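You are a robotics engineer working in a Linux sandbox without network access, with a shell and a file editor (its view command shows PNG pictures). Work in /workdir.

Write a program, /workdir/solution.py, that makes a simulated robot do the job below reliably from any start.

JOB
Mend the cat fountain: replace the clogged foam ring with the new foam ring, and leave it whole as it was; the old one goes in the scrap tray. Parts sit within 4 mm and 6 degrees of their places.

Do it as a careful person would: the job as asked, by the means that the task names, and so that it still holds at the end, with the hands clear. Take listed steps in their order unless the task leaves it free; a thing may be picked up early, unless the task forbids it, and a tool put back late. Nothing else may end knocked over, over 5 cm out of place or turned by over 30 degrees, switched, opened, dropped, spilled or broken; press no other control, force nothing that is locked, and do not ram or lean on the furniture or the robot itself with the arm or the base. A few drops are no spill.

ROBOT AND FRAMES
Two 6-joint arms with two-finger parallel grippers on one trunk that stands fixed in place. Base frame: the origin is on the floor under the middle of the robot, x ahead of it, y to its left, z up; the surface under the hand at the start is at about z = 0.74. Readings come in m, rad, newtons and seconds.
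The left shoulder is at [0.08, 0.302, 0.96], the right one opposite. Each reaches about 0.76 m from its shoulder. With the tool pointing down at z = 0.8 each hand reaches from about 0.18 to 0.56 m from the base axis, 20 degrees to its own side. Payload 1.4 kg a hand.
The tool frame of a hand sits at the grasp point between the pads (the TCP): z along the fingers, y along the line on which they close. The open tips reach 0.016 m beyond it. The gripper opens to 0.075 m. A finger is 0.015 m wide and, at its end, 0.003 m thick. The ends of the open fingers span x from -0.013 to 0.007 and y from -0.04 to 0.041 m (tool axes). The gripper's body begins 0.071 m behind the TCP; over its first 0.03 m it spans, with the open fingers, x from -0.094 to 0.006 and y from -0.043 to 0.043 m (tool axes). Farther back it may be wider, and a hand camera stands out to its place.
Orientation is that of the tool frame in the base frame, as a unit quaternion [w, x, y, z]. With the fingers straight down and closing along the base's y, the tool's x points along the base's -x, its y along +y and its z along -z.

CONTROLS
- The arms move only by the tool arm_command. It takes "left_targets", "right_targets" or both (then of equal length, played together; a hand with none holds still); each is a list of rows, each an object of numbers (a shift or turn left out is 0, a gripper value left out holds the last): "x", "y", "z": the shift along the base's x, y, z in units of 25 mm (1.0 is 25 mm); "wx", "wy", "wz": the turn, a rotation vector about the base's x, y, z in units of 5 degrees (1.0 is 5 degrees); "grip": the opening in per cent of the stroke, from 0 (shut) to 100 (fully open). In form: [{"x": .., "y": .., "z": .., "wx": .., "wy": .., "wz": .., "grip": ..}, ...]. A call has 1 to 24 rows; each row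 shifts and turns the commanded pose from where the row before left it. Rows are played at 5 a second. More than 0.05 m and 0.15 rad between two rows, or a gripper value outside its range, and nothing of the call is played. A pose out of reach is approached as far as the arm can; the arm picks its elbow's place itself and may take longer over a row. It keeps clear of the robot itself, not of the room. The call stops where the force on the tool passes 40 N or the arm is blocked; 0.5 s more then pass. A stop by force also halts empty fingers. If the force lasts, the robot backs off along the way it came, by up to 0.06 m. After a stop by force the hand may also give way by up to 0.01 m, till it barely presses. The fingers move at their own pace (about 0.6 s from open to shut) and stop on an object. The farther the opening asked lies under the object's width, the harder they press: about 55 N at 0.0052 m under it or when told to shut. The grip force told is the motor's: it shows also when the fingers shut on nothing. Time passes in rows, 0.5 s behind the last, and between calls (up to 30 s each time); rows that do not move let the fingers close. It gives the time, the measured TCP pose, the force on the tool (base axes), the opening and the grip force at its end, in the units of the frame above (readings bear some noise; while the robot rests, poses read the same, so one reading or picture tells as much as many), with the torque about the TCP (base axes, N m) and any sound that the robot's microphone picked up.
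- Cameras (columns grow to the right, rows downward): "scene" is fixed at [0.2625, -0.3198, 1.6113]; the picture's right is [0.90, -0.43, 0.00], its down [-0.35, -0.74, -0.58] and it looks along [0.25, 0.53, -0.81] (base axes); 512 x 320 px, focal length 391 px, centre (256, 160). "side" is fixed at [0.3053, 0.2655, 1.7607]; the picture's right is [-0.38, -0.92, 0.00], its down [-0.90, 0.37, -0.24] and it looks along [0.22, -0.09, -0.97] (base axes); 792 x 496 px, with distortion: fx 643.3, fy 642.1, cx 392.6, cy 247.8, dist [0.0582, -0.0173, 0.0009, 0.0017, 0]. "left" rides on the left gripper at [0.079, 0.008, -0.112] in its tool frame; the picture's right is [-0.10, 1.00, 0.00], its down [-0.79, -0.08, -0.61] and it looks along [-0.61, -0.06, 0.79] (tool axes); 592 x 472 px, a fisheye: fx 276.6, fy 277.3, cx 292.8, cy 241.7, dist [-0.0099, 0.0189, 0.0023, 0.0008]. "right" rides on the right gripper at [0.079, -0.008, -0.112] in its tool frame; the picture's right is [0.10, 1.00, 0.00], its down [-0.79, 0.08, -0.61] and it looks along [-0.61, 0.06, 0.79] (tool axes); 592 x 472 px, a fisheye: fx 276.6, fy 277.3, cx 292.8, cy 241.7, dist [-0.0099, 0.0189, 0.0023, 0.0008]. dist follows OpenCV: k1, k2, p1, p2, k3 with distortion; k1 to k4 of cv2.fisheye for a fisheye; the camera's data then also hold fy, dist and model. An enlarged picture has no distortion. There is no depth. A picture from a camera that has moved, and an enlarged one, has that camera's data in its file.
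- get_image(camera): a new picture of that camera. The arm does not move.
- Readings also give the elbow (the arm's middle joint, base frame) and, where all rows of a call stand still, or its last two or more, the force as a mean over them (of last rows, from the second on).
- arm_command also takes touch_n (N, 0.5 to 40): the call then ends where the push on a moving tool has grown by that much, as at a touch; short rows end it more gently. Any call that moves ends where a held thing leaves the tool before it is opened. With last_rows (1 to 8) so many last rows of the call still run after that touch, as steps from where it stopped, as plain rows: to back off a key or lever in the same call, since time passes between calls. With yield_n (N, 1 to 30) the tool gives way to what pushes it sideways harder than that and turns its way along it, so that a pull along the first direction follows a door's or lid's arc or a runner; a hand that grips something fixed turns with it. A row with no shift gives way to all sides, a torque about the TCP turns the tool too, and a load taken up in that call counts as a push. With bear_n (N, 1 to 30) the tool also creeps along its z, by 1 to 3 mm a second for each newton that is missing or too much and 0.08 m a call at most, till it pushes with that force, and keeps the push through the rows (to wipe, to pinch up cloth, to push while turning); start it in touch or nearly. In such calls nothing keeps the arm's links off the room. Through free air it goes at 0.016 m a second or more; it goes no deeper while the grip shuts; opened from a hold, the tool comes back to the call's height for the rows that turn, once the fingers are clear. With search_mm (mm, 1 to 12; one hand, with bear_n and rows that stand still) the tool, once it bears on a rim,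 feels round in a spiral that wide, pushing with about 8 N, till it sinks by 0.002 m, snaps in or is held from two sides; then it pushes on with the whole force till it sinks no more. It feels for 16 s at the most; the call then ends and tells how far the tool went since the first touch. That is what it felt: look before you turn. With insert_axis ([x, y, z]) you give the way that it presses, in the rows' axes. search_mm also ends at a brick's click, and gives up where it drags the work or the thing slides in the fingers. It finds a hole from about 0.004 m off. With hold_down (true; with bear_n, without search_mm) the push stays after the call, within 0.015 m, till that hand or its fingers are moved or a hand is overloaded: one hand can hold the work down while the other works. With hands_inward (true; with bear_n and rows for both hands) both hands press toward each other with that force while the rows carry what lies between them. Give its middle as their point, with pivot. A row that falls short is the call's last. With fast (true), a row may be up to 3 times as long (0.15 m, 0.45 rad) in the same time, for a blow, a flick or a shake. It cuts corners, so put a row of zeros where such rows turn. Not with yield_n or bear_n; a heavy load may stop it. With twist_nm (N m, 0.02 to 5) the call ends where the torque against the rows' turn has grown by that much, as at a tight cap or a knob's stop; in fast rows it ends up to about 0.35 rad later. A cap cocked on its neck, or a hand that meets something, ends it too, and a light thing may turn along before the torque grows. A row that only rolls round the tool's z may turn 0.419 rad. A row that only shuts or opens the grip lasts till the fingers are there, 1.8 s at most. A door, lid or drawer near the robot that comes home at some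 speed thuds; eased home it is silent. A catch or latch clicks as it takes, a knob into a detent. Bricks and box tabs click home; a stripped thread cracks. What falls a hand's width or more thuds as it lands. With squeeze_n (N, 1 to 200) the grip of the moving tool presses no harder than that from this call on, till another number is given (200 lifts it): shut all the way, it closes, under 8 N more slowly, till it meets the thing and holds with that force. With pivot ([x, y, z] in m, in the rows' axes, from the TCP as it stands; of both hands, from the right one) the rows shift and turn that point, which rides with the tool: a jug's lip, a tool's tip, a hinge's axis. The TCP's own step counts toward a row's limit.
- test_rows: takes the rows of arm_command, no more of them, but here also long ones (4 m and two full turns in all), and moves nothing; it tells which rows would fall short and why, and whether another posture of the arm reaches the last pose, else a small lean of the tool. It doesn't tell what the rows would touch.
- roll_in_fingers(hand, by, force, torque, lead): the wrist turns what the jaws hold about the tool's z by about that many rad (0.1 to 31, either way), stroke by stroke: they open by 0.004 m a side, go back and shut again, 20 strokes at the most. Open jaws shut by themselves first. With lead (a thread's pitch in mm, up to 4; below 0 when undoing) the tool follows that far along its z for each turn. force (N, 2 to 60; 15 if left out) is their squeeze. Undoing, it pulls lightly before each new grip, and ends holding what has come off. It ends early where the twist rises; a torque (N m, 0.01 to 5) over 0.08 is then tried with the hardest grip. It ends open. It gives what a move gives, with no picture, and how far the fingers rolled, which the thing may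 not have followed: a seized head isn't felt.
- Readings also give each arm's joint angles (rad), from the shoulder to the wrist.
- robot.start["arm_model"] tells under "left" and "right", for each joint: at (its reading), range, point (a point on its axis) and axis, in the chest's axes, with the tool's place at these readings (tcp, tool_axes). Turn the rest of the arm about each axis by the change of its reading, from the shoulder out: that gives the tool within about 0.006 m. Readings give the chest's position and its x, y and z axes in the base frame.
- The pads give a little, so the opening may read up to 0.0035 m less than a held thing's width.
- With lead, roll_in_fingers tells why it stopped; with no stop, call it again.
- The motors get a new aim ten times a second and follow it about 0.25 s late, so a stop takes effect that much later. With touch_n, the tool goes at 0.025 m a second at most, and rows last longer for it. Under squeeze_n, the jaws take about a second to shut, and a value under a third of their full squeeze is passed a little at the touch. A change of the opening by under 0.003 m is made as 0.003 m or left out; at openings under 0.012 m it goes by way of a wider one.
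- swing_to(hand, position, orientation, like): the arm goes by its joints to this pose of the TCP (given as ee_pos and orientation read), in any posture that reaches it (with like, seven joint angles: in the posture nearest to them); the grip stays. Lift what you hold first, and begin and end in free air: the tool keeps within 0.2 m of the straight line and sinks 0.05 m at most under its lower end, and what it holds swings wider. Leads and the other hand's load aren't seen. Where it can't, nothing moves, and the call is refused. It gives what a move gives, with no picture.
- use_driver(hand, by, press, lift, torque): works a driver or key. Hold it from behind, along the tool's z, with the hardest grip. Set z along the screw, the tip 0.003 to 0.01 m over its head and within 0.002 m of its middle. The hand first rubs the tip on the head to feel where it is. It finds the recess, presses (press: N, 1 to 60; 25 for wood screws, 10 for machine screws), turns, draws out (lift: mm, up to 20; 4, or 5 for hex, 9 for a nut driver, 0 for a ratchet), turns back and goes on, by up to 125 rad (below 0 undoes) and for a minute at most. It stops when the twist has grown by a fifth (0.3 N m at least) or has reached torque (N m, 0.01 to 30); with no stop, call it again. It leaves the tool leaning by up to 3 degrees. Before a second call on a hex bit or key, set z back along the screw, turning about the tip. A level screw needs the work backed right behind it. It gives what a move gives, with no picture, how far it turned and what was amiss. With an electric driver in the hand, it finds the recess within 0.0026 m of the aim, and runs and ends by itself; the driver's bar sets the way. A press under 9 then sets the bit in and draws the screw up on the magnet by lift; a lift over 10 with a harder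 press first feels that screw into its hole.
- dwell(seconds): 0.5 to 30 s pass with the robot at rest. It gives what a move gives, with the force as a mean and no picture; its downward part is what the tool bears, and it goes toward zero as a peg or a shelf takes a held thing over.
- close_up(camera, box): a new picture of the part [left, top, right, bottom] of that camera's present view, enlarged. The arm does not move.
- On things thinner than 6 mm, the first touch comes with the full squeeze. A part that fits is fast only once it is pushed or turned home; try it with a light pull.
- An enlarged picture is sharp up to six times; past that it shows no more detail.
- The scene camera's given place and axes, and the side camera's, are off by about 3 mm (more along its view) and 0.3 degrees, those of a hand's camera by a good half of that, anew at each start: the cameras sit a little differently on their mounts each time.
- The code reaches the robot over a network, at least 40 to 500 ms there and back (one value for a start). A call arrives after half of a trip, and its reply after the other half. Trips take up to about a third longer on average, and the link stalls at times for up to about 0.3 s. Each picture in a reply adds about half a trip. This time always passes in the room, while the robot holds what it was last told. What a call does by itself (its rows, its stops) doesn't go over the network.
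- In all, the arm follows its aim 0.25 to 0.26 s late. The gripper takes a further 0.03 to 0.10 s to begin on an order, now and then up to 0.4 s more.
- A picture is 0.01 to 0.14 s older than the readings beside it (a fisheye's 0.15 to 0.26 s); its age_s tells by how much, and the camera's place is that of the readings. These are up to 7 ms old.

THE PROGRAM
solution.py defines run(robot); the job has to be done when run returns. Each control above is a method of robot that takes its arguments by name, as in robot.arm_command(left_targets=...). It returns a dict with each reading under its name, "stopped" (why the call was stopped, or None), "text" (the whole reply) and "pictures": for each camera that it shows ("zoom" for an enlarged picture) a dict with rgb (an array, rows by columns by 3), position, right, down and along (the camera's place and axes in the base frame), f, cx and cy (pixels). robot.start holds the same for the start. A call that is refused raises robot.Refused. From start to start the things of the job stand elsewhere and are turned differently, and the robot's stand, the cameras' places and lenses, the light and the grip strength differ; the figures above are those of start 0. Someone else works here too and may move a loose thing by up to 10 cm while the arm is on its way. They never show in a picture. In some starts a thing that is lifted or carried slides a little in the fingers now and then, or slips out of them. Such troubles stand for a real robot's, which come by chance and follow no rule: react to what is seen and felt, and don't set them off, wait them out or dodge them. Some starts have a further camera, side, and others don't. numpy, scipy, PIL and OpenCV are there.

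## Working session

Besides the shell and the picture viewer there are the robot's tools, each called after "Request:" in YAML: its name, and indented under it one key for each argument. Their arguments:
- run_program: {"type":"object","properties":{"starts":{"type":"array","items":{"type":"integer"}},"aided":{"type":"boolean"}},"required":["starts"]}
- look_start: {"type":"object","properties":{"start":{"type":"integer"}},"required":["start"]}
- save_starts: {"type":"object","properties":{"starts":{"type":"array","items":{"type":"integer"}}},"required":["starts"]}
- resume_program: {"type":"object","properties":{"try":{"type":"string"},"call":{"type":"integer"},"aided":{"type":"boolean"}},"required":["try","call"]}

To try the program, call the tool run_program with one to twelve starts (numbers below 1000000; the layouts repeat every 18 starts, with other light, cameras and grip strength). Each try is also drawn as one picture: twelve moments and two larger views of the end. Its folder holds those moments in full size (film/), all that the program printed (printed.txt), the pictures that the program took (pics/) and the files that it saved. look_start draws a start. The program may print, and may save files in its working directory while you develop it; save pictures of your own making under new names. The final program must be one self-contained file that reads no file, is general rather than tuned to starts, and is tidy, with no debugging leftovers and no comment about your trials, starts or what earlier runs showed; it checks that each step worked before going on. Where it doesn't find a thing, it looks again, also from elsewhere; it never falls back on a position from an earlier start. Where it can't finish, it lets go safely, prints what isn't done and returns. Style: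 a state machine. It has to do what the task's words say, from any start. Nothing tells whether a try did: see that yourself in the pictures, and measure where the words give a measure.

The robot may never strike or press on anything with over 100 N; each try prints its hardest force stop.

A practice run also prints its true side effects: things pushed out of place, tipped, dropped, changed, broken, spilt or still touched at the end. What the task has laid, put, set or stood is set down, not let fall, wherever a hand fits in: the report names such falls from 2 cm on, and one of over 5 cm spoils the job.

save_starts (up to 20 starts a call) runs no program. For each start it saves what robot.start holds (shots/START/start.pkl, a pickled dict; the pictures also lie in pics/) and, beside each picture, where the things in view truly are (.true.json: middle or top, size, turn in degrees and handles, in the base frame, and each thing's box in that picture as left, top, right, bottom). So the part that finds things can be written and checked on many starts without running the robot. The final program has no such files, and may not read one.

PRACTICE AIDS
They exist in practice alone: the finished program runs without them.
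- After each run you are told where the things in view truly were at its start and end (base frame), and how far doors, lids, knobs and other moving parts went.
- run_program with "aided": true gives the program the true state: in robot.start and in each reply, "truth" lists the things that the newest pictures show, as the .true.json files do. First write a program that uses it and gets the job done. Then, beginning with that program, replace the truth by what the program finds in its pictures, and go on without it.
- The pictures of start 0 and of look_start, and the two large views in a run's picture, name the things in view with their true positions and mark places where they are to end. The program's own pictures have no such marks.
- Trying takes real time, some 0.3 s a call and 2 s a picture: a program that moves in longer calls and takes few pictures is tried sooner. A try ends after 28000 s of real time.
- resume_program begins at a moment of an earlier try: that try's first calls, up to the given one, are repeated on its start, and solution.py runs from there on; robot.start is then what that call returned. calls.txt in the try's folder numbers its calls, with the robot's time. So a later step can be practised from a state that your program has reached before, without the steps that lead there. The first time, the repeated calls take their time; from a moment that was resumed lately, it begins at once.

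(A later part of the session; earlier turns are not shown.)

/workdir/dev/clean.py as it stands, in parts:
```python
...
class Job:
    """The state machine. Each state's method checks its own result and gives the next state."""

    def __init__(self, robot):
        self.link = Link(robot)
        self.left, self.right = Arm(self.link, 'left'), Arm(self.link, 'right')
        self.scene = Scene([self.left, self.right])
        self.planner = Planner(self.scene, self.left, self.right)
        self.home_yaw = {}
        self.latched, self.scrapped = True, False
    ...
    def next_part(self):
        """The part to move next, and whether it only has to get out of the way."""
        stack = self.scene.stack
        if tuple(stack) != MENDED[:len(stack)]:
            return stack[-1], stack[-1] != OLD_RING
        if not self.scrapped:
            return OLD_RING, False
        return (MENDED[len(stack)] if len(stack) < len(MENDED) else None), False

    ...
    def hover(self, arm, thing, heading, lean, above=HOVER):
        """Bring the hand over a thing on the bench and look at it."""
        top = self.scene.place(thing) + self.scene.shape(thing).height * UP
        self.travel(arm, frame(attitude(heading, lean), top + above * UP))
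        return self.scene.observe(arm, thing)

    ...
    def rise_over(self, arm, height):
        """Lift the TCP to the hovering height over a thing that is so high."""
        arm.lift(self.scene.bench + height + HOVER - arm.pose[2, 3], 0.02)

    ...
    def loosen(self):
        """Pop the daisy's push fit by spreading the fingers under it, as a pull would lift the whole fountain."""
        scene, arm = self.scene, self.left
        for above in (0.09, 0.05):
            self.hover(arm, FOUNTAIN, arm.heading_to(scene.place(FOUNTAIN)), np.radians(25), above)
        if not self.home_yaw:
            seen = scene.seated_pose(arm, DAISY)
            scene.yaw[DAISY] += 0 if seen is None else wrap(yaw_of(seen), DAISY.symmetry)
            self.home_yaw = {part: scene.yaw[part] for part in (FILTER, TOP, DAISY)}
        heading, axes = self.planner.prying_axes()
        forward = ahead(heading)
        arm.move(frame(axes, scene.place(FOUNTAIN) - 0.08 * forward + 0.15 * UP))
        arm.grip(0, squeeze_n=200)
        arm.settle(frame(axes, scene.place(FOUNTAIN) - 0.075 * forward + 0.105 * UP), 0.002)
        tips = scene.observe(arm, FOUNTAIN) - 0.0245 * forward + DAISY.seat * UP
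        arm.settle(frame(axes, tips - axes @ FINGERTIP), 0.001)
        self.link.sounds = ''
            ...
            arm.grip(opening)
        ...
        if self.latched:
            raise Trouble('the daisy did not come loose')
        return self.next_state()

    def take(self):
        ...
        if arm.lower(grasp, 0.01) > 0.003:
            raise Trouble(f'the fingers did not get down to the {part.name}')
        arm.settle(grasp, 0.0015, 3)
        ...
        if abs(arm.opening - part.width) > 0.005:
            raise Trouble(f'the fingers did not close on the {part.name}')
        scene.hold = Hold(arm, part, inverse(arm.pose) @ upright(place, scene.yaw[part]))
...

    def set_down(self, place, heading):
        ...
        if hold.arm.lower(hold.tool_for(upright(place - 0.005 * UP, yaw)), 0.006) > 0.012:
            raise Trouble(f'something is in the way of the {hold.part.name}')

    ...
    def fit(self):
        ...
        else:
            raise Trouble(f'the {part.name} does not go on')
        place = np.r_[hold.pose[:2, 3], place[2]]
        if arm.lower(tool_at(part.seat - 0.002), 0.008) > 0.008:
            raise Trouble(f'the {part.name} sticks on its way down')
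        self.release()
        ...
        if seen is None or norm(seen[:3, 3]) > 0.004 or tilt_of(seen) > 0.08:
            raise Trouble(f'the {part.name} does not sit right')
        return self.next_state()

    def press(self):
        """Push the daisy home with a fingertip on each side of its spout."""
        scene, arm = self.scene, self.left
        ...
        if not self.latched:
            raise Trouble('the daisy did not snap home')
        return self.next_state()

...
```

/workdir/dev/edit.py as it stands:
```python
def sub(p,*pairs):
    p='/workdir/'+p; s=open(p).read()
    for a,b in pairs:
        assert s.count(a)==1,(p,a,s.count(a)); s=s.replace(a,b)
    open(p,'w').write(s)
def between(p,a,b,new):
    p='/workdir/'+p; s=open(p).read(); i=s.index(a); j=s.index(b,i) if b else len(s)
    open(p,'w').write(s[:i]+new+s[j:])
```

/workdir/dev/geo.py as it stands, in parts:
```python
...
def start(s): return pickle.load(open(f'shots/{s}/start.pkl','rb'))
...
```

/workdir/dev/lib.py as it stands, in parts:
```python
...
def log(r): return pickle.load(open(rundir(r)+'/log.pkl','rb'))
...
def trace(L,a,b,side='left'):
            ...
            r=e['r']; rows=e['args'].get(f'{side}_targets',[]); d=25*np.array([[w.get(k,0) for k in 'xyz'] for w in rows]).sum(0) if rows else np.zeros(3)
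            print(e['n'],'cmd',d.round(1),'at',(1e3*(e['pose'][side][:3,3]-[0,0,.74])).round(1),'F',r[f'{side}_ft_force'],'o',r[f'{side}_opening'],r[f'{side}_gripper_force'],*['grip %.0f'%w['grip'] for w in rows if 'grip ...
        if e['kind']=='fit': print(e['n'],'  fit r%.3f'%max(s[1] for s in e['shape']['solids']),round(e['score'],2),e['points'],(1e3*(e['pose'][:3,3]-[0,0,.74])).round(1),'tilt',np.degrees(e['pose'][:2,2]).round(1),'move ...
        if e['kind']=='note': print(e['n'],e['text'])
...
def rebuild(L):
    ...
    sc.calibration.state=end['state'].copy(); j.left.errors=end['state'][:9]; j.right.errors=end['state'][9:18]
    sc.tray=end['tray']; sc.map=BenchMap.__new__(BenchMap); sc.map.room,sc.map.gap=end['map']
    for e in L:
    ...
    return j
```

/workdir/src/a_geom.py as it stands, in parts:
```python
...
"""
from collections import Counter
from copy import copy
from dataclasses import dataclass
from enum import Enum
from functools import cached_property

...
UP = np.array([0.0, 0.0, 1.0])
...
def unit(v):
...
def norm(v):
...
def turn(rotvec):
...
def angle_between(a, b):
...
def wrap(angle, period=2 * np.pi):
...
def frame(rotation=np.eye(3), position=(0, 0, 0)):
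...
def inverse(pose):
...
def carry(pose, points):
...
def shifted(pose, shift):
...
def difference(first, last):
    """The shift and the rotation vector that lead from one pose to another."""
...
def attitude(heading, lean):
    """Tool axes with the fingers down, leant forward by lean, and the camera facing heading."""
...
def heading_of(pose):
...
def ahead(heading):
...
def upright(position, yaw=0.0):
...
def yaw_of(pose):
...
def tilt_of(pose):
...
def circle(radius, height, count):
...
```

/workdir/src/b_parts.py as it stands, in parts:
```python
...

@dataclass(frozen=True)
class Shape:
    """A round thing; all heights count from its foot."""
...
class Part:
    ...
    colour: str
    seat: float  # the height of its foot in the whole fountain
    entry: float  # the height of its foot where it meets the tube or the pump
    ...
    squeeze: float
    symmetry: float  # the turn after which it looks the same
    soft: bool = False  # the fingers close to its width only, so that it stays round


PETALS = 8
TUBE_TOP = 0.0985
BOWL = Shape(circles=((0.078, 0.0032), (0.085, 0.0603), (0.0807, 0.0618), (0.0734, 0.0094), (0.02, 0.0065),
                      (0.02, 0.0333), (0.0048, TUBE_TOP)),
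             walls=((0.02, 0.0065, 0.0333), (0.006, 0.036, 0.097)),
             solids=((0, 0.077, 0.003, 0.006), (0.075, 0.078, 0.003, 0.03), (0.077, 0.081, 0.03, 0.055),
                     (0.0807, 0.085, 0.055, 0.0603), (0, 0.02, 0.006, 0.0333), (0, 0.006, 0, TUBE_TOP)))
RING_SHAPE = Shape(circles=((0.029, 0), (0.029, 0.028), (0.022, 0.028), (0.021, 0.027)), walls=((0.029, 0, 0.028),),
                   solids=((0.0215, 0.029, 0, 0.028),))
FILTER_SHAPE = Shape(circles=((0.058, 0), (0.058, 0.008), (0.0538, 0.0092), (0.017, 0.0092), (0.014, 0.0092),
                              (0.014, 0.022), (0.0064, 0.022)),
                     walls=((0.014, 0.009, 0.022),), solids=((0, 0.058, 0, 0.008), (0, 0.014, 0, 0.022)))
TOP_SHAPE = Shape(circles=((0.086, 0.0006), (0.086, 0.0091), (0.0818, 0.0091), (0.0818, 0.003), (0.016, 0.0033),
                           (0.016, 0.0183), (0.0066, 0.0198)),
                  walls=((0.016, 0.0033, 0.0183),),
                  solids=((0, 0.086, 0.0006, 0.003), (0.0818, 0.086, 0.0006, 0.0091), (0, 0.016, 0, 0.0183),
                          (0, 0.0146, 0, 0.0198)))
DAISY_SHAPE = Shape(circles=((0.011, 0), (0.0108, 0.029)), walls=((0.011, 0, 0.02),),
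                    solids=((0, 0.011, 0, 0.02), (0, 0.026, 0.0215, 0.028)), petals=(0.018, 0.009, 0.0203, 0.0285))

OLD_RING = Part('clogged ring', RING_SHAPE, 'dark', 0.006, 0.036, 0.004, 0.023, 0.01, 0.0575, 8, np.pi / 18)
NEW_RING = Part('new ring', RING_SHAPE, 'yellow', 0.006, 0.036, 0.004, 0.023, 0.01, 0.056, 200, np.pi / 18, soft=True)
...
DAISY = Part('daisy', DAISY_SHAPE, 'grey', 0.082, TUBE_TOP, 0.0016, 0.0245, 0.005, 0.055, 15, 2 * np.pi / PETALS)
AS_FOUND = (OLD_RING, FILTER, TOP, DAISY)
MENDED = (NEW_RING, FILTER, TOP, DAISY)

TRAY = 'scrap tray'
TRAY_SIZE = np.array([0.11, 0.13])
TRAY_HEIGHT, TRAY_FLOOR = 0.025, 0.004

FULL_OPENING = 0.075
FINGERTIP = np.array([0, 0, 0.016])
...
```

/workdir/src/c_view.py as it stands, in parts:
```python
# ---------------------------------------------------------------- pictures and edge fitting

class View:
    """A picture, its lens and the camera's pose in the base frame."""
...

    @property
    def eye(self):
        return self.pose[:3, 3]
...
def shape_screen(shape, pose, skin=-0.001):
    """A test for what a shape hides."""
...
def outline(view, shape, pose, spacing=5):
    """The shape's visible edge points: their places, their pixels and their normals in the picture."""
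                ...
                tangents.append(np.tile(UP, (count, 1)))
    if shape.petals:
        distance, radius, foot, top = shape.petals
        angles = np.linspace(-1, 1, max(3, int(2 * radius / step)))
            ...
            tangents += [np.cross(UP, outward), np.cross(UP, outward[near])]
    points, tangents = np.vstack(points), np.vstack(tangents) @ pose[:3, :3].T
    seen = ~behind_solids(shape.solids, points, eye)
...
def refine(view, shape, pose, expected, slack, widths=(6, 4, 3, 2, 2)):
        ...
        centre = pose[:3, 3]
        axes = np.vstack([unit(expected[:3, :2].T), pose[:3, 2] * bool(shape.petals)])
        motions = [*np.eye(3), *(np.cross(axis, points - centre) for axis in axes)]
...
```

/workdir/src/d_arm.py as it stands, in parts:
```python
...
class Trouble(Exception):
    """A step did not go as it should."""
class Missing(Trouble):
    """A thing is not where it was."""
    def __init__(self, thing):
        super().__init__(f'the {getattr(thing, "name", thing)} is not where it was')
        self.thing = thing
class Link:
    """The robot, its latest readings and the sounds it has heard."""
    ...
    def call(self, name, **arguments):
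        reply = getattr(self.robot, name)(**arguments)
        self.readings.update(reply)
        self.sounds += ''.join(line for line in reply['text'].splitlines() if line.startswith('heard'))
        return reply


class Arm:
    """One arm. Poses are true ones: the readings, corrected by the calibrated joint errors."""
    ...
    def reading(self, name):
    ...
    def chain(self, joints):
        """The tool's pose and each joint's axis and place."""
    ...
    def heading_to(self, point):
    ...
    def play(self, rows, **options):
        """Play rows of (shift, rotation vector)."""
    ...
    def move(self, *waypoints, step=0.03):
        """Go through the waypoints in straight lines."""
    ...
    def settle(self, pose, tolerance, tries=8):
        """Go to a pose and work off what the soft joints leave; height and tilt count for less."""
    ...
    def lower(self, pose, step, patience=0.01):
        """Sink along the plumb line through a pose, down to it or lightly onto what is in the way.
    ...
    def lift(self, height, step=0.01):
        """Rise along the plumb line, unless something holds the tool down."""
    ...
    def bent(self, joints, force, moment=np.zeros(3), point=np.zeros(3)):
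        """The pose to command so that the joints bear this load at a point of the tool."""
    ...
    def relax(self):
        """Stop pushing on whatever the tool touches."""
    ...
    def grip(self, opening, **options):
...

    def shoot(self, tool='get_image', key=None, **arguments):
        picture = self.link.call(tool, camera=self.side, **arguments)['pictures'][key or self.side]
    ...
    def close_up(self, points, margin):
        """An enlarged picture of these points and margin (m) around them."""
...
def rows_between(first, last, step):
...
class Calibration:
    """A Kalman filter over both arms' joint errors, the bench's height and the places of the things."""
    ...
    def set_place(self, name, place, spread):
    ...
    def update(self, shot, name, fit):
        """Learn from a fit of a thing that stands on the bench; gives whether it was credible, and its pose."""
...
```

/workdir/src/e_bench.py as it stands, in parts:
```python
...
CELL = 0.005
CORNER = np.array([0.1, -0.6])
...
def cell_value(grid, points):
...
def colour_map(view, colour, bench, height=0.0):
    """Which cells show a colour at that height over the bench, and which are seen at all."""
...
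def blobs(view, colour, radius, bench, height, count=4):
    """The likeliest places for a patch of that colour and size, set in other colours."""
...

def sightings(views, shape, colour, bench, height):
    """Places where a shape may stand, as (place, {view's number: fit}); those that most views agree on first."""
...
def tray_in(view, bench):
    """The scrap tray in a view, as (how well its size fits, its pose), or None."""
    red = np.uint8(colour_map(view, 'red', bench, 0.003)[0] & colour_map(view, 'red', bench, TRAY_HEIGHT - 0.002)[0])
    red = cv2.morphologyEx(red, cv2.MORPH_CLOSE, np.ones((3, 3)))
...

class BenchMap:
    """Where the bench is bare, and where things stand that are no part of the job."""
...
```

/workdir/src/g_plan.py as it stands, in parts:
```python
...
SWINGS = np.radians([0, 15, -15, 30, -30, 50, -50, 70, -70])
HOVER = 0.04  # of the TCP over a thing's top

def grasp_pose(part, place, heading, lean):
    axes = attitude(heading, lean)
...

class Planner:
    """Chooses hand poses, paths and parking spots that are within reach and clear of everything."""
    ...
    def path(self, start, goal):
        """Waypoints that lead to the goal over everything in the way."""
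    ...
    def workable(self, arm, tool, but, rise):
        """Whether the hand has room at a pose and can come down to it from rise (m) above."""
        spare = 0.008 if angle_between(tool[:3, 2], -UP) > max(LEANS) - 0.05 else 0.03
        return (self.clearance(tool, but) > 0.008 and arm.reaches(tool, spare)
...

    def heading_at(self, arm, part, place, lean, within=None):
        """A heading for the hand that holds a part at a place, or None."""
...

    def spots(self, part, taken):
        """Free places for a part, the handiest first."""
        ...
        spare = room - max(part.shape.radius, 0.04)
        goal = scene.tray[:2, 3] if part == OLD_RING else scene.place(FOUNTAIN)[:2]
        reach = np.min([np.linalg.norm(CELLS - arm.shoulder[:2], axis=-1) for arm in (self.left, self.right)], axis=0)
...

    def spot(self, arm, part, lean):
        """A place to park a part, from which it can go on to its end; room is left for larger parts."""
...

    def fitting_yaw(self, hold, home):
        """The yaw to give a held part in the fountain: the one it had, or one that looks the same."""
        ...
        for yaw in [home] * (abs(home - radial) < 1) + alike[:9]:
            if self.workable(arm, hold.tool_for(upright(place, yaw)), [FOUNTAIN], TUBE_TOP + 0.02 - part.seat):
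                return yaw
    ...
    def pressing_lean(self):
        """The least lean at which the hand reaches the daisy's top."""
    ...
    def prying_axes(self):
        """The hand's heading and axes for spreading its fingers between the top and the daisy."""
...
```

```bash
cd /workdir && cp -r src src_v1 && cat > /tmp/ed1.py <<'E'
exec(open('/workdir/dev/edit.py').read())
between('src/b_parts.py','@dataclass(frozen=True)\nclass Shape','    @property\n    def middle','''RIM_STEP = 0.0005


@dataclass(frozen=True, eq=False)
class Rim:
    """An upright edge that is no circle: points along it, RIM_STEP apart, and their outward normals."""
    points: np.ndarray
    outward: np.ndarray
    foot: float
    top: float


def petal_rim(count, distance, radius, foot, top):
    angles = np.arange(-1, 1, RIM_STEP / radius)
    ways = circle(1, 0, count)
    outward = np.vstack([np.outer(np.cos(angles), way) + np.outer(np.sin(angles), np.cross(UP, way)) for way in ways])
    return Rim(np.repeat(distance * ways, len(angles), axis=0) + radius * outward, outward, foot, top)


def box_rim(size, corner, top):
    core = np.r_[size / 2 - corner, 0]
    rays = circle(1, 0, int(2 * size.sum() / RIM_STEP))
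    points = rays * norm(size) / 2
    for _ in range(20):
        outward = unit(points - points.clip(-core, core))
        edge = points.clip(-core, core) + corner * outward
        points = rays * np.linalg.norm(edge, axis=1, keepdims=True)
    return Rim(edge, outward, 0, top)


@dataclass(frozen=True, eq=False)
class Shape:
    """A thing round an upright axis; all heights count from its foot."""
    circles: tuple = ()  # sharp edges: (radius, height)
    walls: tuple = ()  # cylinders that show an outline: (radius, foot, top)
    solids: tuple = ()  # what blocks the view: (inner radius, outer radius, foot, top)
    rim: Rim = None

    @cached_property
    def radius(self):
        return max(s[1] for s in self.solids) if self.solids else np.linalg.norm(self.rim.points, axis=1).max()

    @cached_property
    def height(self):
        return max(s[3] for s in self.solids) if self.solids else self.rim.top

''')
between('src/b_parts.py','@dataclass(frozen=True)\nclass Part','    seat: float','''@dataclass(frozen=True, eq=False)
class Thing:
    name: str
    shape: Shape
    colour: str
    symmetry: float  # the turn after which it looks the same


@dataclass(frozen=True, eq=False)
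class Part(Thing):
''')
sub('src/b_parts.py',("    symmetry: float  # the turn after which it looks the same\n    soft","    soft"),
 ("PETALS = 8\n","EIGHTH = np.pi / 4\n"),
 ("solids=((0, 0.011, 0, 0.02), (0, 0.026, 0.0215, 0.028)), petals=(0.018, 0.009, 0.0203, 0.0285))",
  "solids=((0, 0.011, 0, 0.02), (0, 0.026, 0.0215, 0.028)),\n                    rim=petal_rim(8, 0.018, 0.009, 0.0203, 0.0285))"))
between('src/b_parts.py','OLD_RING = Part','AS_FOUND','''TRAY_SIZE, TRAY_FLOOR = np.array([0.11, 0.13]), 0.004

FOUNTAIN = Thing('fountain', BOWL, 'grey', 2 * np.pi)
TRAY = Thing('scrap tray', Shape(rim=box_rim(TRAY_SIZE, 0.01, 0.025)), 'red', np.pi)
OLD_RING = Part('clogged ring', RING_SHAPE, 'dark', np.pi / 18, seat=0.006, entry=0.036, play=0.004,
                hold=0.023, depth=0.01, width=0.0575, squeeze=8)
NEW_RING = Part('new ring', RING_SHAPE, 'yellow', np.pi / 18, seat=0.006, entry=0.036, play=0.004,
                hold=0.023, depth=0.01, width=0.056, squeeze=200, soft=True)
FILTER = Part('filter', FILTER_SHAPE, 'grey', np.pi / 3, seat=0.036, entry=TUBE_TOP, play=0.0016,
              hold=0.0202, depth=0.01, width=0.027, squeeze=40)
TOP = Part('top', TOP_SHAPE, 'grey', np.pi / 18, seat=0.062, entry=TUBE_TOP, play=0.0016,
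           hold=0.0147, depth=0.01, width=0.0325, squeeze=50)
DAISY = Part('daisy', DAISY_SHAPE, 'grey', EIGHTH, seat=0.082, entry=TUBE_TOP, play=0.0016,
             hold=0.0245, depth=0.005, width=0.055, squeeze=15)
''')
between('src/b_parts.py',"TRAY = 'scrap tray'",'FULL_OPENING','')
between('src/c_view.py','    if shape.petals:\n        distance','    points, tangents = np.vstack(points)','''    if shape.rim:
        rim, outward = (a[::max(1, round(step / RIM_STEP))] for a in (shape.rim.points, shape.rim.outward))
        near = ((eye - rim) * outward).sum(1) > 0
        points += [rim + shape.rim.top * UP, rim[near] + shape.rim.foot * UP]
        tangents += [np.cross(UP, outward), np.cross(UP, outward[near])]
''')
sub('src/c_view.py',("bool(shape.petals)","bool(shape.rim)"),
 ("""    if shape.petals:
        starts = [start @ frame(turn(k * 2 * np.pi / PETALS / 4 * UP))""","""    if shape.rim:
        starts = [start @ frame(turn(k * EIGHTH / 4 * UP))"""))
sub('src/e_bench.py',("TRAY_HEIGHT - 0.002","0.023"))
sub('src/d_arm.py',('''f'the {getattr(thing, "name", thing)} is not where it was')''',"f'the {thing.name} is not found')"),
 ("""        reply = getattr(self.robot, name)(**arguments)
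""","""        try:
            reply = getattr(self.robot, name)(**arguments)
        except self.robot.Refused as refusal:
            raise Trouble(f'{name} was refused: {refusal}') from refusal
"""))
sub('src/a_geom.py',("from collections import Counter\n",""),("from functools import cached_property","from functools import cache, cached_property"))
E
python3 /tmp/ed1.py
cat > src/f_scene.py <<'E'
# ---------------------------------------------------------------- what is where

BENCH_HEIGHT = 0.74
CLEAR_FIT, FAINT_FIT = 0.42, 0.3


@dataclass
class Hold:
    arm: Arm
    part: Part
    grip: np.ndarray  # the part's pose in the tool frame

    @property
    def pose(self):
        return self.arm.pose @ self.grip

    def tool_for(self, pose):
        return pose @ inverse(self.grip)


def slack_for(reach):
    return reach * np.array([1, 1, 0.4, 2])


def hull(shape, pose):
    return carry(pose, np.vstack([circle(shape.radius, z, 12) for z in (0, shape.height)]))


class Scene:
    """What is known about the things of the job, and the ways to see them."""

    def __init__(self, arms):
        things = (FOUNTAIN, TRAY, OLD_RING, *MENDED)
        self.calibration = Calibration(arms, things, BENCH_HEIGHT)
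        self.stack = list(AS_FOUND)  # the parts in the bowl, bottom first
        self.standing = []  # the things that stand on the bench
        self.missing = [FOUNTAIN, TRAY, NEW_RING]
        self.scrapped = False
        self.yaw = dict.fromkeys(things, 0.0)
        self.hold = self.map = None

    @property
    def bench(self):
        return self.calibration.bench

    def place(self, thing):
        if thing in self.stack:
            return self.calibration.place(FOUNTAIN) + thing.seat * UP
        return self.calibration.place(thing)

    def pose(self, thing):
        return upright(self.place(thing), self.yaw[thing])

    def shape(self, thing):
        if thing is FOUNTAIN:
            return stack((BOWL, 0), *((part.shape, part.seat) for part in self.stack))
        return thing.shape

    def cylinders(self, but=()):
        """The things on the bench, as (centre, radius, height)."""
        found = []
        for thing in self.standing:
            if thing is FOUNTAIN and thing not in but:
                found += [(self.place(thing), TOP.shape.radius, TOP.seat + 0.01),
                          (self.place(thing), DAISY.shape.radius, self.shape(thing).height + 0.003)]
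            elif thing not in but:
                found.append((self.place(thing), thing.shape.radius, thing.shape.height))
        return found

    def remove(self, thing):
        for things in (self.stack, self.standing, self.missing):
            if thing in things:
                things.remove(thing)

    def lose(self, thing):
        self.remove(thing)
        self.missing.append(thing)

    def view_of(self, shot, thing):
        """A shot's view, with the other things as screens."""
        view = shot.view
        if self.hold and self.hold.part is not thing:
            view.screens.append(shape_screen(self.hold.part.shape, self.hold.pose, -0.002))
        if thing in self.stack:
            others = stack((BOWL, 0), *((part.shape, part.seat) for part in self.stack if part is not thing))
            view.screens.append(shape_screen(others, self.pose(FOUNTAIN), 3e-4))
        elif thing is not FOUNTAIN and FOUNTAIN in self.standing:
            view.screens.append(shape_screen(self.shape(FOUNTAIN), self.pose(FOUNTAIN)))
        return view

    def measure(self, shot, thing, reach, least):
        """Fit a thing on the bench in a shot and learn from it. Gives its place as seen from there, or None."""
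        fit = locate(self.view_of(shot, thing), self.shape(thing), self.pose(thing), reach, slack_for(reach))
        if fit.score < least:
            return None
        for spread in (None, 0.03):
            if spread:
                self.calibration.set_place(thing, fit.pose[:3, 3], spread)
            accepted, pose = self.calibration.update(shot, thing, fit)
            if accepted:
                self.note_yaw(thing, pose)
                return pose[:3, 3]
        return None

    def note_yaw(self, thing, pose):
        if thing.shape.rim:
            self.yaw[thing] += wrap(yaw_of(pose) - self.yaw[thing], thing.symmetry)

    def observe(self, arm, thing):
        """Look at a thing on the bench, ever more widely. Gives its place as seen from the hand."""
        for reach, least in ((0.012, CLEAR_FIT), (0.04, CLEAR_FIT), (0.04, FAINT_FIT)):
            if least == CLEAR_FIT:
                shot = arm.close_up(hull(self.shape(thing), self.pose(thing)), reach)
            place = self.measure(shot, thing, reach, least)
            if place is not None:
                return place
        raise Missing(thing)

    def seated(self, arm, part):
        """Whether a part of the stack is seen to sit in its place."""
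        shot = arm.close_up(hull(self.shape(FOUNTAIN), self.pose(FOUNTAIN)), 0.012)
        fountain = self.measure(shot, FOUNTAIN, 0.012, FAINT_FIT)
        if fountain is None:
            return False
        seat = upright(fountain + part.seat * UP, self.yaw[part])
        fit = locate(self.view_of(shot, part), part.shape, seat, 0.006, np.array([0.005, 0.005, 0.004, 0.05]))
        if fit.score < FAINT_FIT:
            return False
        self.note_yaw(part, fit.pose)
        return norm((fit.pose - seat)[:3, 3]) < 0.004 and tilt_of(fit.pose) < 0.08

    def in_tray(self, arm):
        """Whether the clogged ring is seen on the tray's floor."""
        shot = arm.close_up(hull(TRAY.shape, self.pose(TRAY)), 0.012)
        tray = self.measure(shot, TRAY, 0.012, FAINT_FIT)
        floor = upright((self.place(TRAY) if tray is None else tray) + TRAY_FLOOR * UP, self.yaw[TRAY])
        fit = locate(shot.view, OLD_RING.shape, floor, 0.04, np.array([0.03, 0.03, 0.004, 0.05]))
        room = np.r_[TRAY_SIZE / 2 - OLD_RING.shape.radius + 0.002, 0.01]
        return fit.score > FAINT_FIT and np.all(abs(carry(inverse(floor), fit.pose[:3, 3])) < room)

    def look_in_hand(self):
        """Measure how the held part sits in the fingers."""
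        hold = self.hold
        if abs(hold.arm.opening - hold.part.width) > 0.008:
            raise Missing(hold.part)
        for reach, least in ((0.01, CLEAR_FIT), (0.02, FAINT_FIT)):
            shot = hold.arm.close_up(hull(hold.part.shape, hold.pose), reach + 0.002)
            closing = hold.grip[1, :3]
            dent = max(1 - (shot.opening + 0.001) / (2 * hold.part.shape.radius), 0) * hold.part.soft
            oval = frame(np.eye(3) - dent * np.outer(closing, closing))
            fit = locate(shot.view, hold.part.shape, hold.pose @ oval, reach, reach * np.array([0.5, 0.5, 0.5, 10]))
            if fit.score > least:
                hold.grip = inverse(hold.arm.pose) @ fit.pose @ np.linalg.inv(oval)
                return
        raise Missing(hold.part)

    def find(self, thing, shots, fixed):
        """Search wide pictures for a thing that stands on the bench."""
        shape = self.shape(thing)
        views = [shot.view for shot in shots] + fixed
        height = TOP.seat if thing is FOUNTAIN else shape.height / 2
        for place, fits in sightings(views, shape, thing.colour, self.bench, height):
            if any(norm((place - centre)[:2]) < radius for centre, radius, _ in self.cylinders()):
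                continue
            if self.map and cell_value(self.map.gap, place) == 0:
                continue
            surest = max(fits, key=lambda number: (number >= len(shots), fits[number].score))
            self.calibration.set_place(thing, fits[surest].pose[:3, 3], 0.01 if surest >= len(shots) else 0.04)
            self.note_yaw(thing, fits[surest].pose)
            for shot in shots:
                self.measure(shot, thing, 0.04, FAINT_FIT)
            self.missing.remove(thing)
            self.standing.append(thing)
            return True
        return False
E
cat > /tmp/ed2.py <<'E'
exec(open('/workdir/dev/edit.py').read())
between('src/e_bench.py','def sightings','class BenchMap','''def tray_poses(view, bench):
    """Poses of the red patches that are about as large as the scrap tray."""
    red = np.uint8(colour_map(view, 'red', bench, 0.003)[0] & colour_map(view, 'red', bench, 0.023)[0])
    red = cv2.morphologyEx(red, cv2.MORPH_CLOSE, np.ones((3, 3)))
    for contour in cv2.findContours(red, cv2.RETR_EXTERNAL, cv2.CHAIN_APPROX_NONE)[0]:
        middle, size, angle = cv2.minAreaRect(np.ascontiguousarray(contour[:, 0, ::-1]))
        if abs((np.sort(size) + 0.5) * CELL - TRAY_SIZE).max() < 0.03:
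            for quarter in (0, np.pi / 2):
                yield upright(np.r_[np.array(middle) * CELL + CORNER, bench], np.radians(angle) + quarter)


def sightings(views, shape, colour, bench, height):
    """Places where a shape may stand, as (place, {view's number: fit}); those that most views agree on first."""
    groups = []
    for number, view in enumerate(views):
        guesses = (tray_poses(view, bench) if shape is TRAY.shape
                   else map(upright, blobs(view, colour, shape.radius, bench, height)))
        for guess in guesses:
            fit, place = locate(view, shape, guess, 0.025, np.array([0.02, 0.02, 0.012, 0.07])), guess[:3, 3]
            if fit.score > 0.3:
                group = next((fits for first, fits in groups if norm(first - place) < 0.06), None)
                if group is None:
                    groups.append((place, {number: fit}))
                elif number not in group or group[number].score < fit.score:
                    group[number] = fit
    return sorted(groups, key=lambda group: -sum(fit.score - 0.25 for fit in group[1].values()))


''')
between('src/g_plan.py','def grasp_pose','class Planner','''def grasp_of(part, heading, lean):
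    """The tool's pose in a part's own frame, for gripping it."""
    axes = attitude(heading, lean)
    return frame(axes, part.hold * UP - axes @ [-0.003, 0, part.depth])


def rise_at(part, base):
    """How far a part is lifted to come free of what it stands in or on."""
    return TUBE_TOP + 0.02 - part.seat if base is FOUNTAIN else 0.05


@dataclass
class Route:
    """How a part is gripped and where it is put: in the fountain, in the tray or (base None) on the bench."""
    arm: Arm
    grasp: np.ndarray
    goal: np.ndarray
    base: Thing = None


''')
between('src/g_plan.py','    def heading_at','    def spots','''    def placing(self, arm, part, grasp, place, base=None, but=()):
        """A pose in which a part that is gripped like this can stand at a place, or None."""
        for heading in arm.heading_to(place) + SWINGS:
            pose = upright(place, heading - heading_of(grasp))
            if self.workable(arm, pose @ grasp, (part, base, *but), rise_at(part, base)):
                return pose
        return None

    def ending(self, arm, part, grasp, but=()):
        """A route that takes a part straight to its end, or None."""
        if part is OLD_RING:
            base, middle = TRAY, self.scene.place(TRAY) + TRAY_FLOOR * UP
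            shorts = (0, 0.008, 0.016) if stretched(grasp) else (0,)
            places = [middle - short * ahead(arm.heading_to(middle)) for short in shorts]
        else:
            base, places = FOUNTAIN, [self.scene.place(FOUNTAIN) + part.seat * UP] * (arm is self.left)
        for place in places:
            goal = self.placing(arm, part, grasp, place, base, but)
            if goal is not None:
                return Route(arm, grasp, goal, base)
        return None

    def grasps(self, part):
        """Ways to grip a part where it is, as (arm, grasp); the hubs' flats lie between the daisy's petals."""
        pose, base = self.scene.pose(part), FOUNTAIN if part in self.scene.stack else None
        for lean in LEANS:
            for arm in (self.left,) if base else (self.left, self.right):
                radial = arm.heading_to(pose[:3, 3]) - self.scene.yaw[part]
                flats = sorted(wrap(EIGHTH / 2 - radial, EIGHTH) + EIGHTH * np.arange(-1, 2), key=abs)
                for swing in (*flats[:2] * (part.shape is not RING_SHAPE), *SWINGS):
                    grasp = grasp_of(part, radial + swing, lean)
                    if self.workable(arm, pose @ grasp, (part, base), rise_at(part, base)):
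                        yield arm, grasp
                        break

    def route(self, part, park, grasps):
        """A route with one of these grasps: to the part's end, or to a spot if it must wait or can't get there."""
        spare = []
        for arm, grasp in grasps:
            route = None if park else self.ending(arm, part, grasp)
            if route:
                return route
            spare.append((arm, grasp))
            if park:
                break
        for arm, grasp in chain(spare, grasps):
            route = self.parking(arm, part, grasp)
            if route:
                return route
        raise Trouble(f'no way was found to move the {part.name}')

''')
between('src/g_plan.py','    def spot(self','    def fitting_yaw','''    def parking(self, arm, part, grasp):
        """A route to a spot from which a part can go on to its end later; room is left for larger parts."""
        gone = MENDED if part is OLD_RING else ()

        @cache
        def can_end(hand, each, lean):
            return bool(self.ending(hand, each, grasp_of(each, 0, lean), gone))

        def goes_on(each, place):
            return any(can_end(hand, each, lean)
                       and self.placing(hand, each, grasp_of(each, 0, lean), place, but=gone) is not None
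                       for lean in LEANS for hand in (self.left, self.right))

        taken = []
        for each in (*(other for other in (TOP, FILTER) if other in self.scene.stack and other is not part), part):
            goals = (self.placing(arm, each, grasp, place) for place in self.spots(each, taken))
            goal = next((goal for goal in goals if goal is not None and goes_on(each, goal[:3, 3])), None)
            if goal is None:
                return None
            taken.append((goal[:3, 3], max(each.shape.radius, 0.04), each.shape.height))
        return Route(arm, grasp, goal)

''')
sub('src/g_plan.py',("goal = scene.tray[:2, 3] if part == OLD_RING else scene.place(FOUNTAIN)[:2]","goal = scene.place(TRAY if part is OLD_RING else FOUNTAIN)[:2]"),
("spare = 0.008 if angle_between(tool[:3, 2], -UP) > max(LEANS) - 0.05 else 0.03","spare = 0.008 if stretched(tool) else 0.03"),
("def rise_at(","""def stretched(tool):
    return angle_between(tool[:3, 2], -UP) > max(LEANS) - 0.05


def rise_at("""),
("[FOUNTAIN], TUBE_TOP + 0.02 - part.seat)","[FOUNTAIN], rise_at(part, FOUNTAIN))"))
sub('src/a_geom.py',("from functools import cache, cached_property\n","from functools import cache, cached_property\nfrom itertools import chain\n"))
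E
python3 /tmp/ed2.py
cat > src/h_job.py <<'E'
# ---------------------------------------------------------------- the job

MISHAPS = 12  # after so many troubles the job is given up
LOOKOUT_HEIGHT = 0.26
LOOKOUTS = (('left', 0.27, (60, 25, -10, -45)), ('right', 0.27, (-45, -10, 25, 55)), ('left', 0.38, (-30, 5, 40, 75)))


class State(Enum):
    SURVEY = 'survey'
    LOOSEN = 'loosen'
    TAKE = 'take'
    PARK = 'park'
    SCRAP = 'scrap'
    FIT = 'fit'
    PRESS = 'press'
    CHECK = 'check'
    RECOVER = 'recover'
    SEARCH = 'search'
    GIVE_UP = 'give_up'
    DONE = 'done'


class Job:
    """The state machine. Each state's method checks its own result and gives the next state."""

    def __init__(self, robot):
        self.link = Link(robot)
        self.left, self.right = Arm(self.link, 'left'), Arm(self.link, 'right')
        self.scene = Scene([self.left, self.right])
        self.planner = Planner(self.scene, self.left, self.right)
        self.busy = self.right  # the arm that is out over the bench
        self.latched = True  # whether the daisy's push fit holds
        self.home_yaw, self.troubles, self.route = {}, [], None

    def run(self):
        state = State.SURVEY
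        while state is not State.DONE:
            try:
                state = getattr(self, state.value)()
            except Trouble as trouble:
                self.troubles.append(trouble)
                state = State.RECOVER if len(self.troubles) < MISHAPS else State.GIVE_UP

    def next_part(self):
        """The part to move next, and whether it only has to get out of the way."""
        stack = self.scene.stack
        if tuple(stack) != MENDED[:len(stack)]:
            return stack[-1], stack[-1] is not OLD_RING
        if len(stack) < len(MENDED):
            return MENDED[len(stack)], False
        return (None if self.scene.scrapped else OLD_RING), False

    def next_state(self):
        scene = self.scene
        if scene.missing:
            return State.SEARCH if scene.map else State.SURVEY
        if scene.hold:
            return {FOUNTAIN: State.FIT, TRAY: State.SCRAP, None: State.PARK}[self.route.base]
        part, _ = self.next_part()
        if tuple(scene.stack) == MENDED and not self.latched:
            return State.PRESS
        if part is None:
            return State.CHECK
        return State.LOOSEN if part is DAISY and self.latched else State.TAKE

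    # ---- motions that several states share

    def travel(self, arm, goal):
        if self.busy not in (None, arm):
            self.withdraw()
        self.busy = arm
        arm.move(*self.planner.path(arm.pose, goal))

    def withdraw(self):
        arm = self.busy
        if arm:
            rest = frame(attitude(0, 0.5), [0.22, np.sign(arm.shoulder[1]) * 0.36, self.scene.bench + LOOKOUT_HEIGHT])
            arm.move(*self.planner.path(arm.pose, rest))
            self.busy = None

    def hover(self, arm, thing, axes, above=HOVER):
        """Bring the hand over a thing on the bench and look at it."""
        top = self.scene.place(thing) + self.scene.shape(thing).height * UP
        self.travel(arm, frame(axes, top + above * UP))
        return self.scene.observe(arm, thing)

    def hover_over_fountain(self, above):
        heading = self.left.heading_to(self.scene.place(FOUNTAIN))
        return self.hover(self.left, FOUNTAIN, attitude(heading, np.radians(25)), above)

    def rise_over(self, arm, height):
        """Lift the TCP to the hovering height over a thing that is so high."""
        arm.lift(self.scene.bench + height + HOVER - arm.pose[2, 3], 0.02)

    def release(self, opening=FULL_OPENING):
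        hold = self.scene.hold
        hold.arm.grip(opening)
        self.scene.hold = None
        self.scene.yaw[hold.part] = yaw_of(hold.pose)
        self.scene.calibration.set_place(hold.part, hold.pose[:3, 3], 0.01)
        self.scene.lose(hold.part)

    def set_down(self, goal):
        """Stand the held part in a pose, from just above it."""
        hold = self.scene.hold
        self.scene.look_in_hand()
        hold.arm.settle(hold.tool_for(shifted(goal, 0.02 * UP)), 0.002, 4)
        if hold.arm.lower(hold.tool_for(shifted(goal, -0.005 * UP)), 0.006) > 0.012:
            raise Trouble(f'something is in the way of the {hold.part.name}')

    def fixed_views(self):
        return [View(self.link.call('get_image', camera=name)['pictures'][name])
                for name in ('scene', 'side') if name in self.link.robot.start['pictures']]

    def look_round(self, shots, fixed):
        """Add wide pictures from one row of lookouts after another, till nothing is missing."""
        scene = self.scene
        for side, reach, headings in LOOKOUTS:
            arm = scene.hold.arm if scene.hold else getattr(self, side)
            for number, heading in enumerate(np.radians(headings)):
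                place = np.r_[arm.shoulder[:2], scene.bench + LOOKOUT_HEIGHT] + reach * ahead(heading)
                self.travel(arm, frame(attitude(heading, reach - 0.17), place))
                shots.append(arm.shoot())
                if number in (0, len(headings) - 1):
                    fixed += self.fixed_views()
            if all([scene.find(thing, shots, fixed) for thing in list(scene.missing)]):
                return
        raise Missing(scene.missing[0])

    # ---- the states

    def survey(self):
        scene = self.scene
        shots, fixed = [self.left.shoot(), self.right.shoot()], []
        self.look_round(shots, fixed)
        scene.map = BenchMap([shot.view for shot in shots] + fixed, scene.bench, scene.cylinders())
        return self.next_state()

    def loosen(self):
        """Pop the daisy's push fit by spreading the fingers under it, as a pull would lift the whole fountain."""
        scene, arm = self.scene, self.left
        for above in (0.09, 0.05):
            self.hover_over_fountain(above)
        if not self.home_yaw:
            scene.seated(arm, DAISY)
            self.home_yaw = dict.fromkeys((FILTER, TOP, DAISY), scene.yaw[DAISY])
            scene.yaw.update(self.home_yaw)
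        heading, axes = self.planner.prying_axes()
        forward = ahead(heading)
        arm.move(frame(axes, scene.place(FOUNTAIN) - 0.08 * forward + 0.15 * UP))
        arm.grip(0, squeeze_n=200)
        arm.settle(frame(axes, scene.place(FOUNTAIN) - 0.075 * forward + 0.105 * UP), 0.002)
        tips = scene.observe(arm, FOUNTAIN) - 0.0245 * forward + DAISY.seat * UP
        try:
            arm.settle(frame(axes, tips - axes @ FINGERTIP), 0.001)
            self.link.sounds = ''
            for opening in (0.02, 0.026, 0.029, 0.032, 0.035, 0.038, 0.041):
                arm.grip(opening)
                if 'pop' in self.link.sounds:
                    self.latched = False
                    break
        finally:
            arm.grip(0)
            back = shifted(arm.pose, -0.06 * axes[:, 2])
            arm.move(back, shifted(back, 0.04 * UP))
        if self.latched:
            raise Trouble('the daisy did not come loose')
        return self.next_state()

    def take(self):
        scene = self.scene
        part, park = self.next_part()
        self.route = route = self.planner.route(part, park, self.planner.grasps(part))
        arm, seated = route.arm, part in scene.stack
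        base, height = (FOUNTAIN, part.seat) if seated else (part, 0)
        tool = upright(height * UP, scene.yaw[part]) @ route.grasp
        arm.grip(FULL_OPENING)
        place = self.hover(arm, base, tool[:3, :3])
        if seated and part is DAISY:
            scene.seated(arm, DAISY)
        arm.settle(shifted(tool, place + 0.025 * UP), 0.002)
        place = scene.observe(arm, base)
        if arm.lower(shifted(tool, place), 0.01) > 0.003:
            raise Trouble(f'the fingers did not get down to the {part.name}')
        arm.settle(shifted(tool, place), 0.0015, 3)
        arm.grip(part.width if part.soft else 0, squeeze_n=part.squeeze)
        if abs(arm.opening - part.width) > 0.005:
            raise Trouble(f'the fingers did not close on the {part.name}')
        scene.hold = Hold(arm, part, inverse(arm.pose) @ upright(place + height * UP, scene.yaw[part]))
        scene.remove(part)
        arm.lift(TUBE_TOP + 0.018 - part.seat if seated else 0.025)
        scene.look_in_hand()
        return self.next_state()

    def park(self):
        scene, goal = self.scene, self.route.goal
        arm, part = scene.hold.arm, scene.hold.part
        self.travel(arm, scene.hold.tool_for(shifted(goal, 0.04 * UP)))
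        self.set_down(goal)
        self.release()
        self.rise_over(arm, part.shape.height)
        scene.observe(arm, part)
        scene.remove(part)
        scene.standing.append(part)
        return self.next_state()

    def scrap(self):
        scene, goal = self.scene, self.route.goal
        arm, planned = scene.hold.arm, scene.place(TRAY)
        self.travel(arm, scene.hold.tool_for(shifted(goal, 0.05 * UP)))
        self.set_down(shifted(goal, scene.observe(arm, TRAY) - planned))
        self.release(0.067)
        self.rise_over(arm, OLD_RING.shape.height + TRAY_FLOOR)
        if not scene.in_tray(arm):
            raise Missing(OLD_RING)
        scene.remove(OLD_RING)
        scene.scrapped = True
        return self.next_state()

    def fit(self):
        scene, hold = self.scene, self.scene.hold
        arm, part = hold.arm, hold.part
        yaw = self.planner.fitting_yaw(hold, self.home_yaw.get(part))

        def tool_at(height):
            return hold.tool_for(upright(place + height * UP, yaw))

        place = scene.place(FOUNTAIN)
        self.travel(arm, tool_at(TUBE_TOP + 0.02))
        for offset in [np.zeros(3)] * 2 + list(circle(0.0018, 0, 6)):
            for _ in range(4):
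                scene.look_in_hand()
                place = scene.observe(arm, FOUNTAIN) + offset
                shift, spin = difference(arm.pose, tool_at(part.entry + 0.005))
                if norm(shift[:2]) < part.play / 2 and abs(shift[2]) < 0.004 and norm(spin) < 0.015:
                    break
                arm.settle(tool_at(part.entry + 0.005), part.play / 2, 5)
            if arm.lower(tool_at(part.entry - 0.008), 0.004, 0.016) < 0.003:
                break
            arm.lift(0.006)
        else:
            raise Trouble(f'the {part.name} does not go on')
        place = np.r_[hold.pose[:2, 3], place[2]]
        if arm.lower(tool_at(part.seat - 0.002), 0.008) > 0.008:
            raise Trouble(f'the {part.name} sticks on its way down')
        self.release()
        self.rise_over(arm, max(TUBE_TOP, part.seat + part.shape.height))
        if not self.joins_stack(part):
            raise Missing(part)
        return self.next_state()

    def joins_stack(self, part):
        """Look whether a missing part sits in the fountain, and note it if so."""
        self.scene.remove(part)
        self.scene.stack.append(part)
        if not self.scene.seated(self.left, part):
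            self.scene.lose(part)
        return part in self.scene.stack

    def press(self):
        """Push the daisy home with a fingertip on each side of its spout."""
        scene, arm = self.scene, self.left
        axes = attitude(arm.heading_to(scene.place(FOUNTAIN)), self.planner.pressing_lean())
        arm.grip(0.026)
        place = self.hover(arm, FOUNTAIN, axes)
        arm.settle(frame(axes, place + 0.128 * UP - axes @ FINGERTIP), 0.0015)
        place = scene.observe(arm, FOUNTAIN)
        arm.lower(frame(axes, place + 0.1115 * UP - axes @ FINGERTIP), 0.006)
        joints, self.link.sounds = arm.joints, ''
        for force in range(0, 40, 2):
            poses = [arm.bent(joints, -newtons * UP, point=FINGERTIP) for newtons in (force, force + 1, force + 2)]
            try:
                arm.play([difference(a, b) for a, b in zip(poses, poses[1:])])
            except Trouble:
                break
            if 'snap' in self.link.sounds:
                arm.play(rows_between(poses[-1], arm.chain(joints)[0], 0.012))
                break
        self.latched = 'snap' in self.link.sounds
        arm.relax()
        self.rise_over(arm, scene.shape(FOUNTAIN).height + 0.015)
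        if not self.latched:
            raise Trouble('the daisy did not snap home')
        return self.next_state()

    def check(self):
        self.left.grip(FULL_OPENING)
        self.hover_over_fountain(0.06)
        for part in (TOP, DAISY):
            if not self.scene.seated(self.left, part):
                raise Trouble(f'the {part.name} does not sit right')
        self.withdraw()
        print('The fountain is mended and the clogged ring is in the scrap tray.')
        return State.DONE

    def recover(self):
        """Get the hand up and free, and find out whether it still holds its part."""
        scene, arm, trouble = self.scene, self.busy, self.troubles[-1]
        if isinstance(trouble, Missing):
            scene.lose(trouble.thing)
        if arm is None:
            return self.next_state()
        if scene.hold and scene.hold.part in scene.missing:
            scene.calibration.set_place(scene.hold.part, scene.hold.pose[:3, 3], 0.1)
            scene.hold = None
        if not scene.hold and arm.opening > 0.004 and arm.reading('gripper_force') > 2:
            arm.grip(FULL_OPENING)
        if scene.hold and abs(arm.opening - scene.hold.part.width) > 0.008:
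            raise Missing(scene.hold.part)
        self.rise_over(arm, TUBE_TOP + 0.01)
        if scene.hold:
            scene.look_in_hand()
        else:
            arm.grip(FULL_OPENING)
        return State.SEARCH if scene.map else State.SURVEY

    def search(self):
        """Find what is missing, first from where the hand is, and plan anew for a part that is held."""
        scene = self.scene
        for part in [thing for thing in scene.missing if isinstance(thing, Part) and FOUNTAIN in scene.standing]:
            fits = any((*scene.stack, part) == order[:len(scene.stack) + 1] for order in (AS_FOUND, MENDED))
            if fits and norm((scene.place(part) - scene.place(FOUNTAIN))[:2]) < 0.04:
                heading = self.left.heading_to(scene.place(FOUNTAIN))
                self.travel(self.left, frame(attitude(heading, 0.4), scene.place(FOUNTAIN) + 0.16 * UP))
                self.joins_stack(part)
        if scene.missing:
            shots, fixed = [self.left.shoot(), self.right.shoot()], self.fixed_views()
            if not all([scene.find(thing, shots, fixed) for thing in list(scene.missing)]):
                self.look_round(shots, fixed)
        if scene.hold:
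            hold = scene.hold
            waits = self.next_part()[0] is not hold.part and hold.part is not OLD_RING
            self.route = self.planner.route(hold.part, waits, iter([(hold.arm, inverse(hold.grip))]))
        return self.next_state()

    def give_up(self):
        """Set down what is held, clear the hand and tell what is left."""
        scene = self.scene
        try:
            if scene.hold:
                arm = scene.hold.arm
                self.route = self.planner.parking(arm, scene.hold.part, inverse(scene.hold.grip))
                if self.route:
                    self.park()
                else:
                    arm.lower(shifted(arm.pose, (scene.bench - scene.hold.pose[2, 3]) * UP), 0.008)
                    self.release()
            if self.busy:
                self.rise_over(self.busy, TUBE_TOP + 0.01)
            self.withdraw()
        except Trouble as trouble:
            print('The hand could not be cleared:', trouble)
        left = [f'fit the {part.name}' for part in MENDED if part not in scene.stack or OLD_RING in scene.stack]
        left += ['press the daisy home'] * (not self.latched) + ['scrap the clogged ring'] * (not scene.scrapped)
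        print(f'Given up, because {self.troubles[-1]}. Not done: {", ".join(left) or "the last check"}.')
        return State.DONE


def run(robot):
    Job(robot).run()
E
cat > dev/probe.py <<'E'
# ---- probe (development only)
import pickle, time, traceback
np.set_printoptions(precision=4,suppress=True,linewidth=200)
LOG=[]; _J=[]; _N=[0]
def _note(*a):
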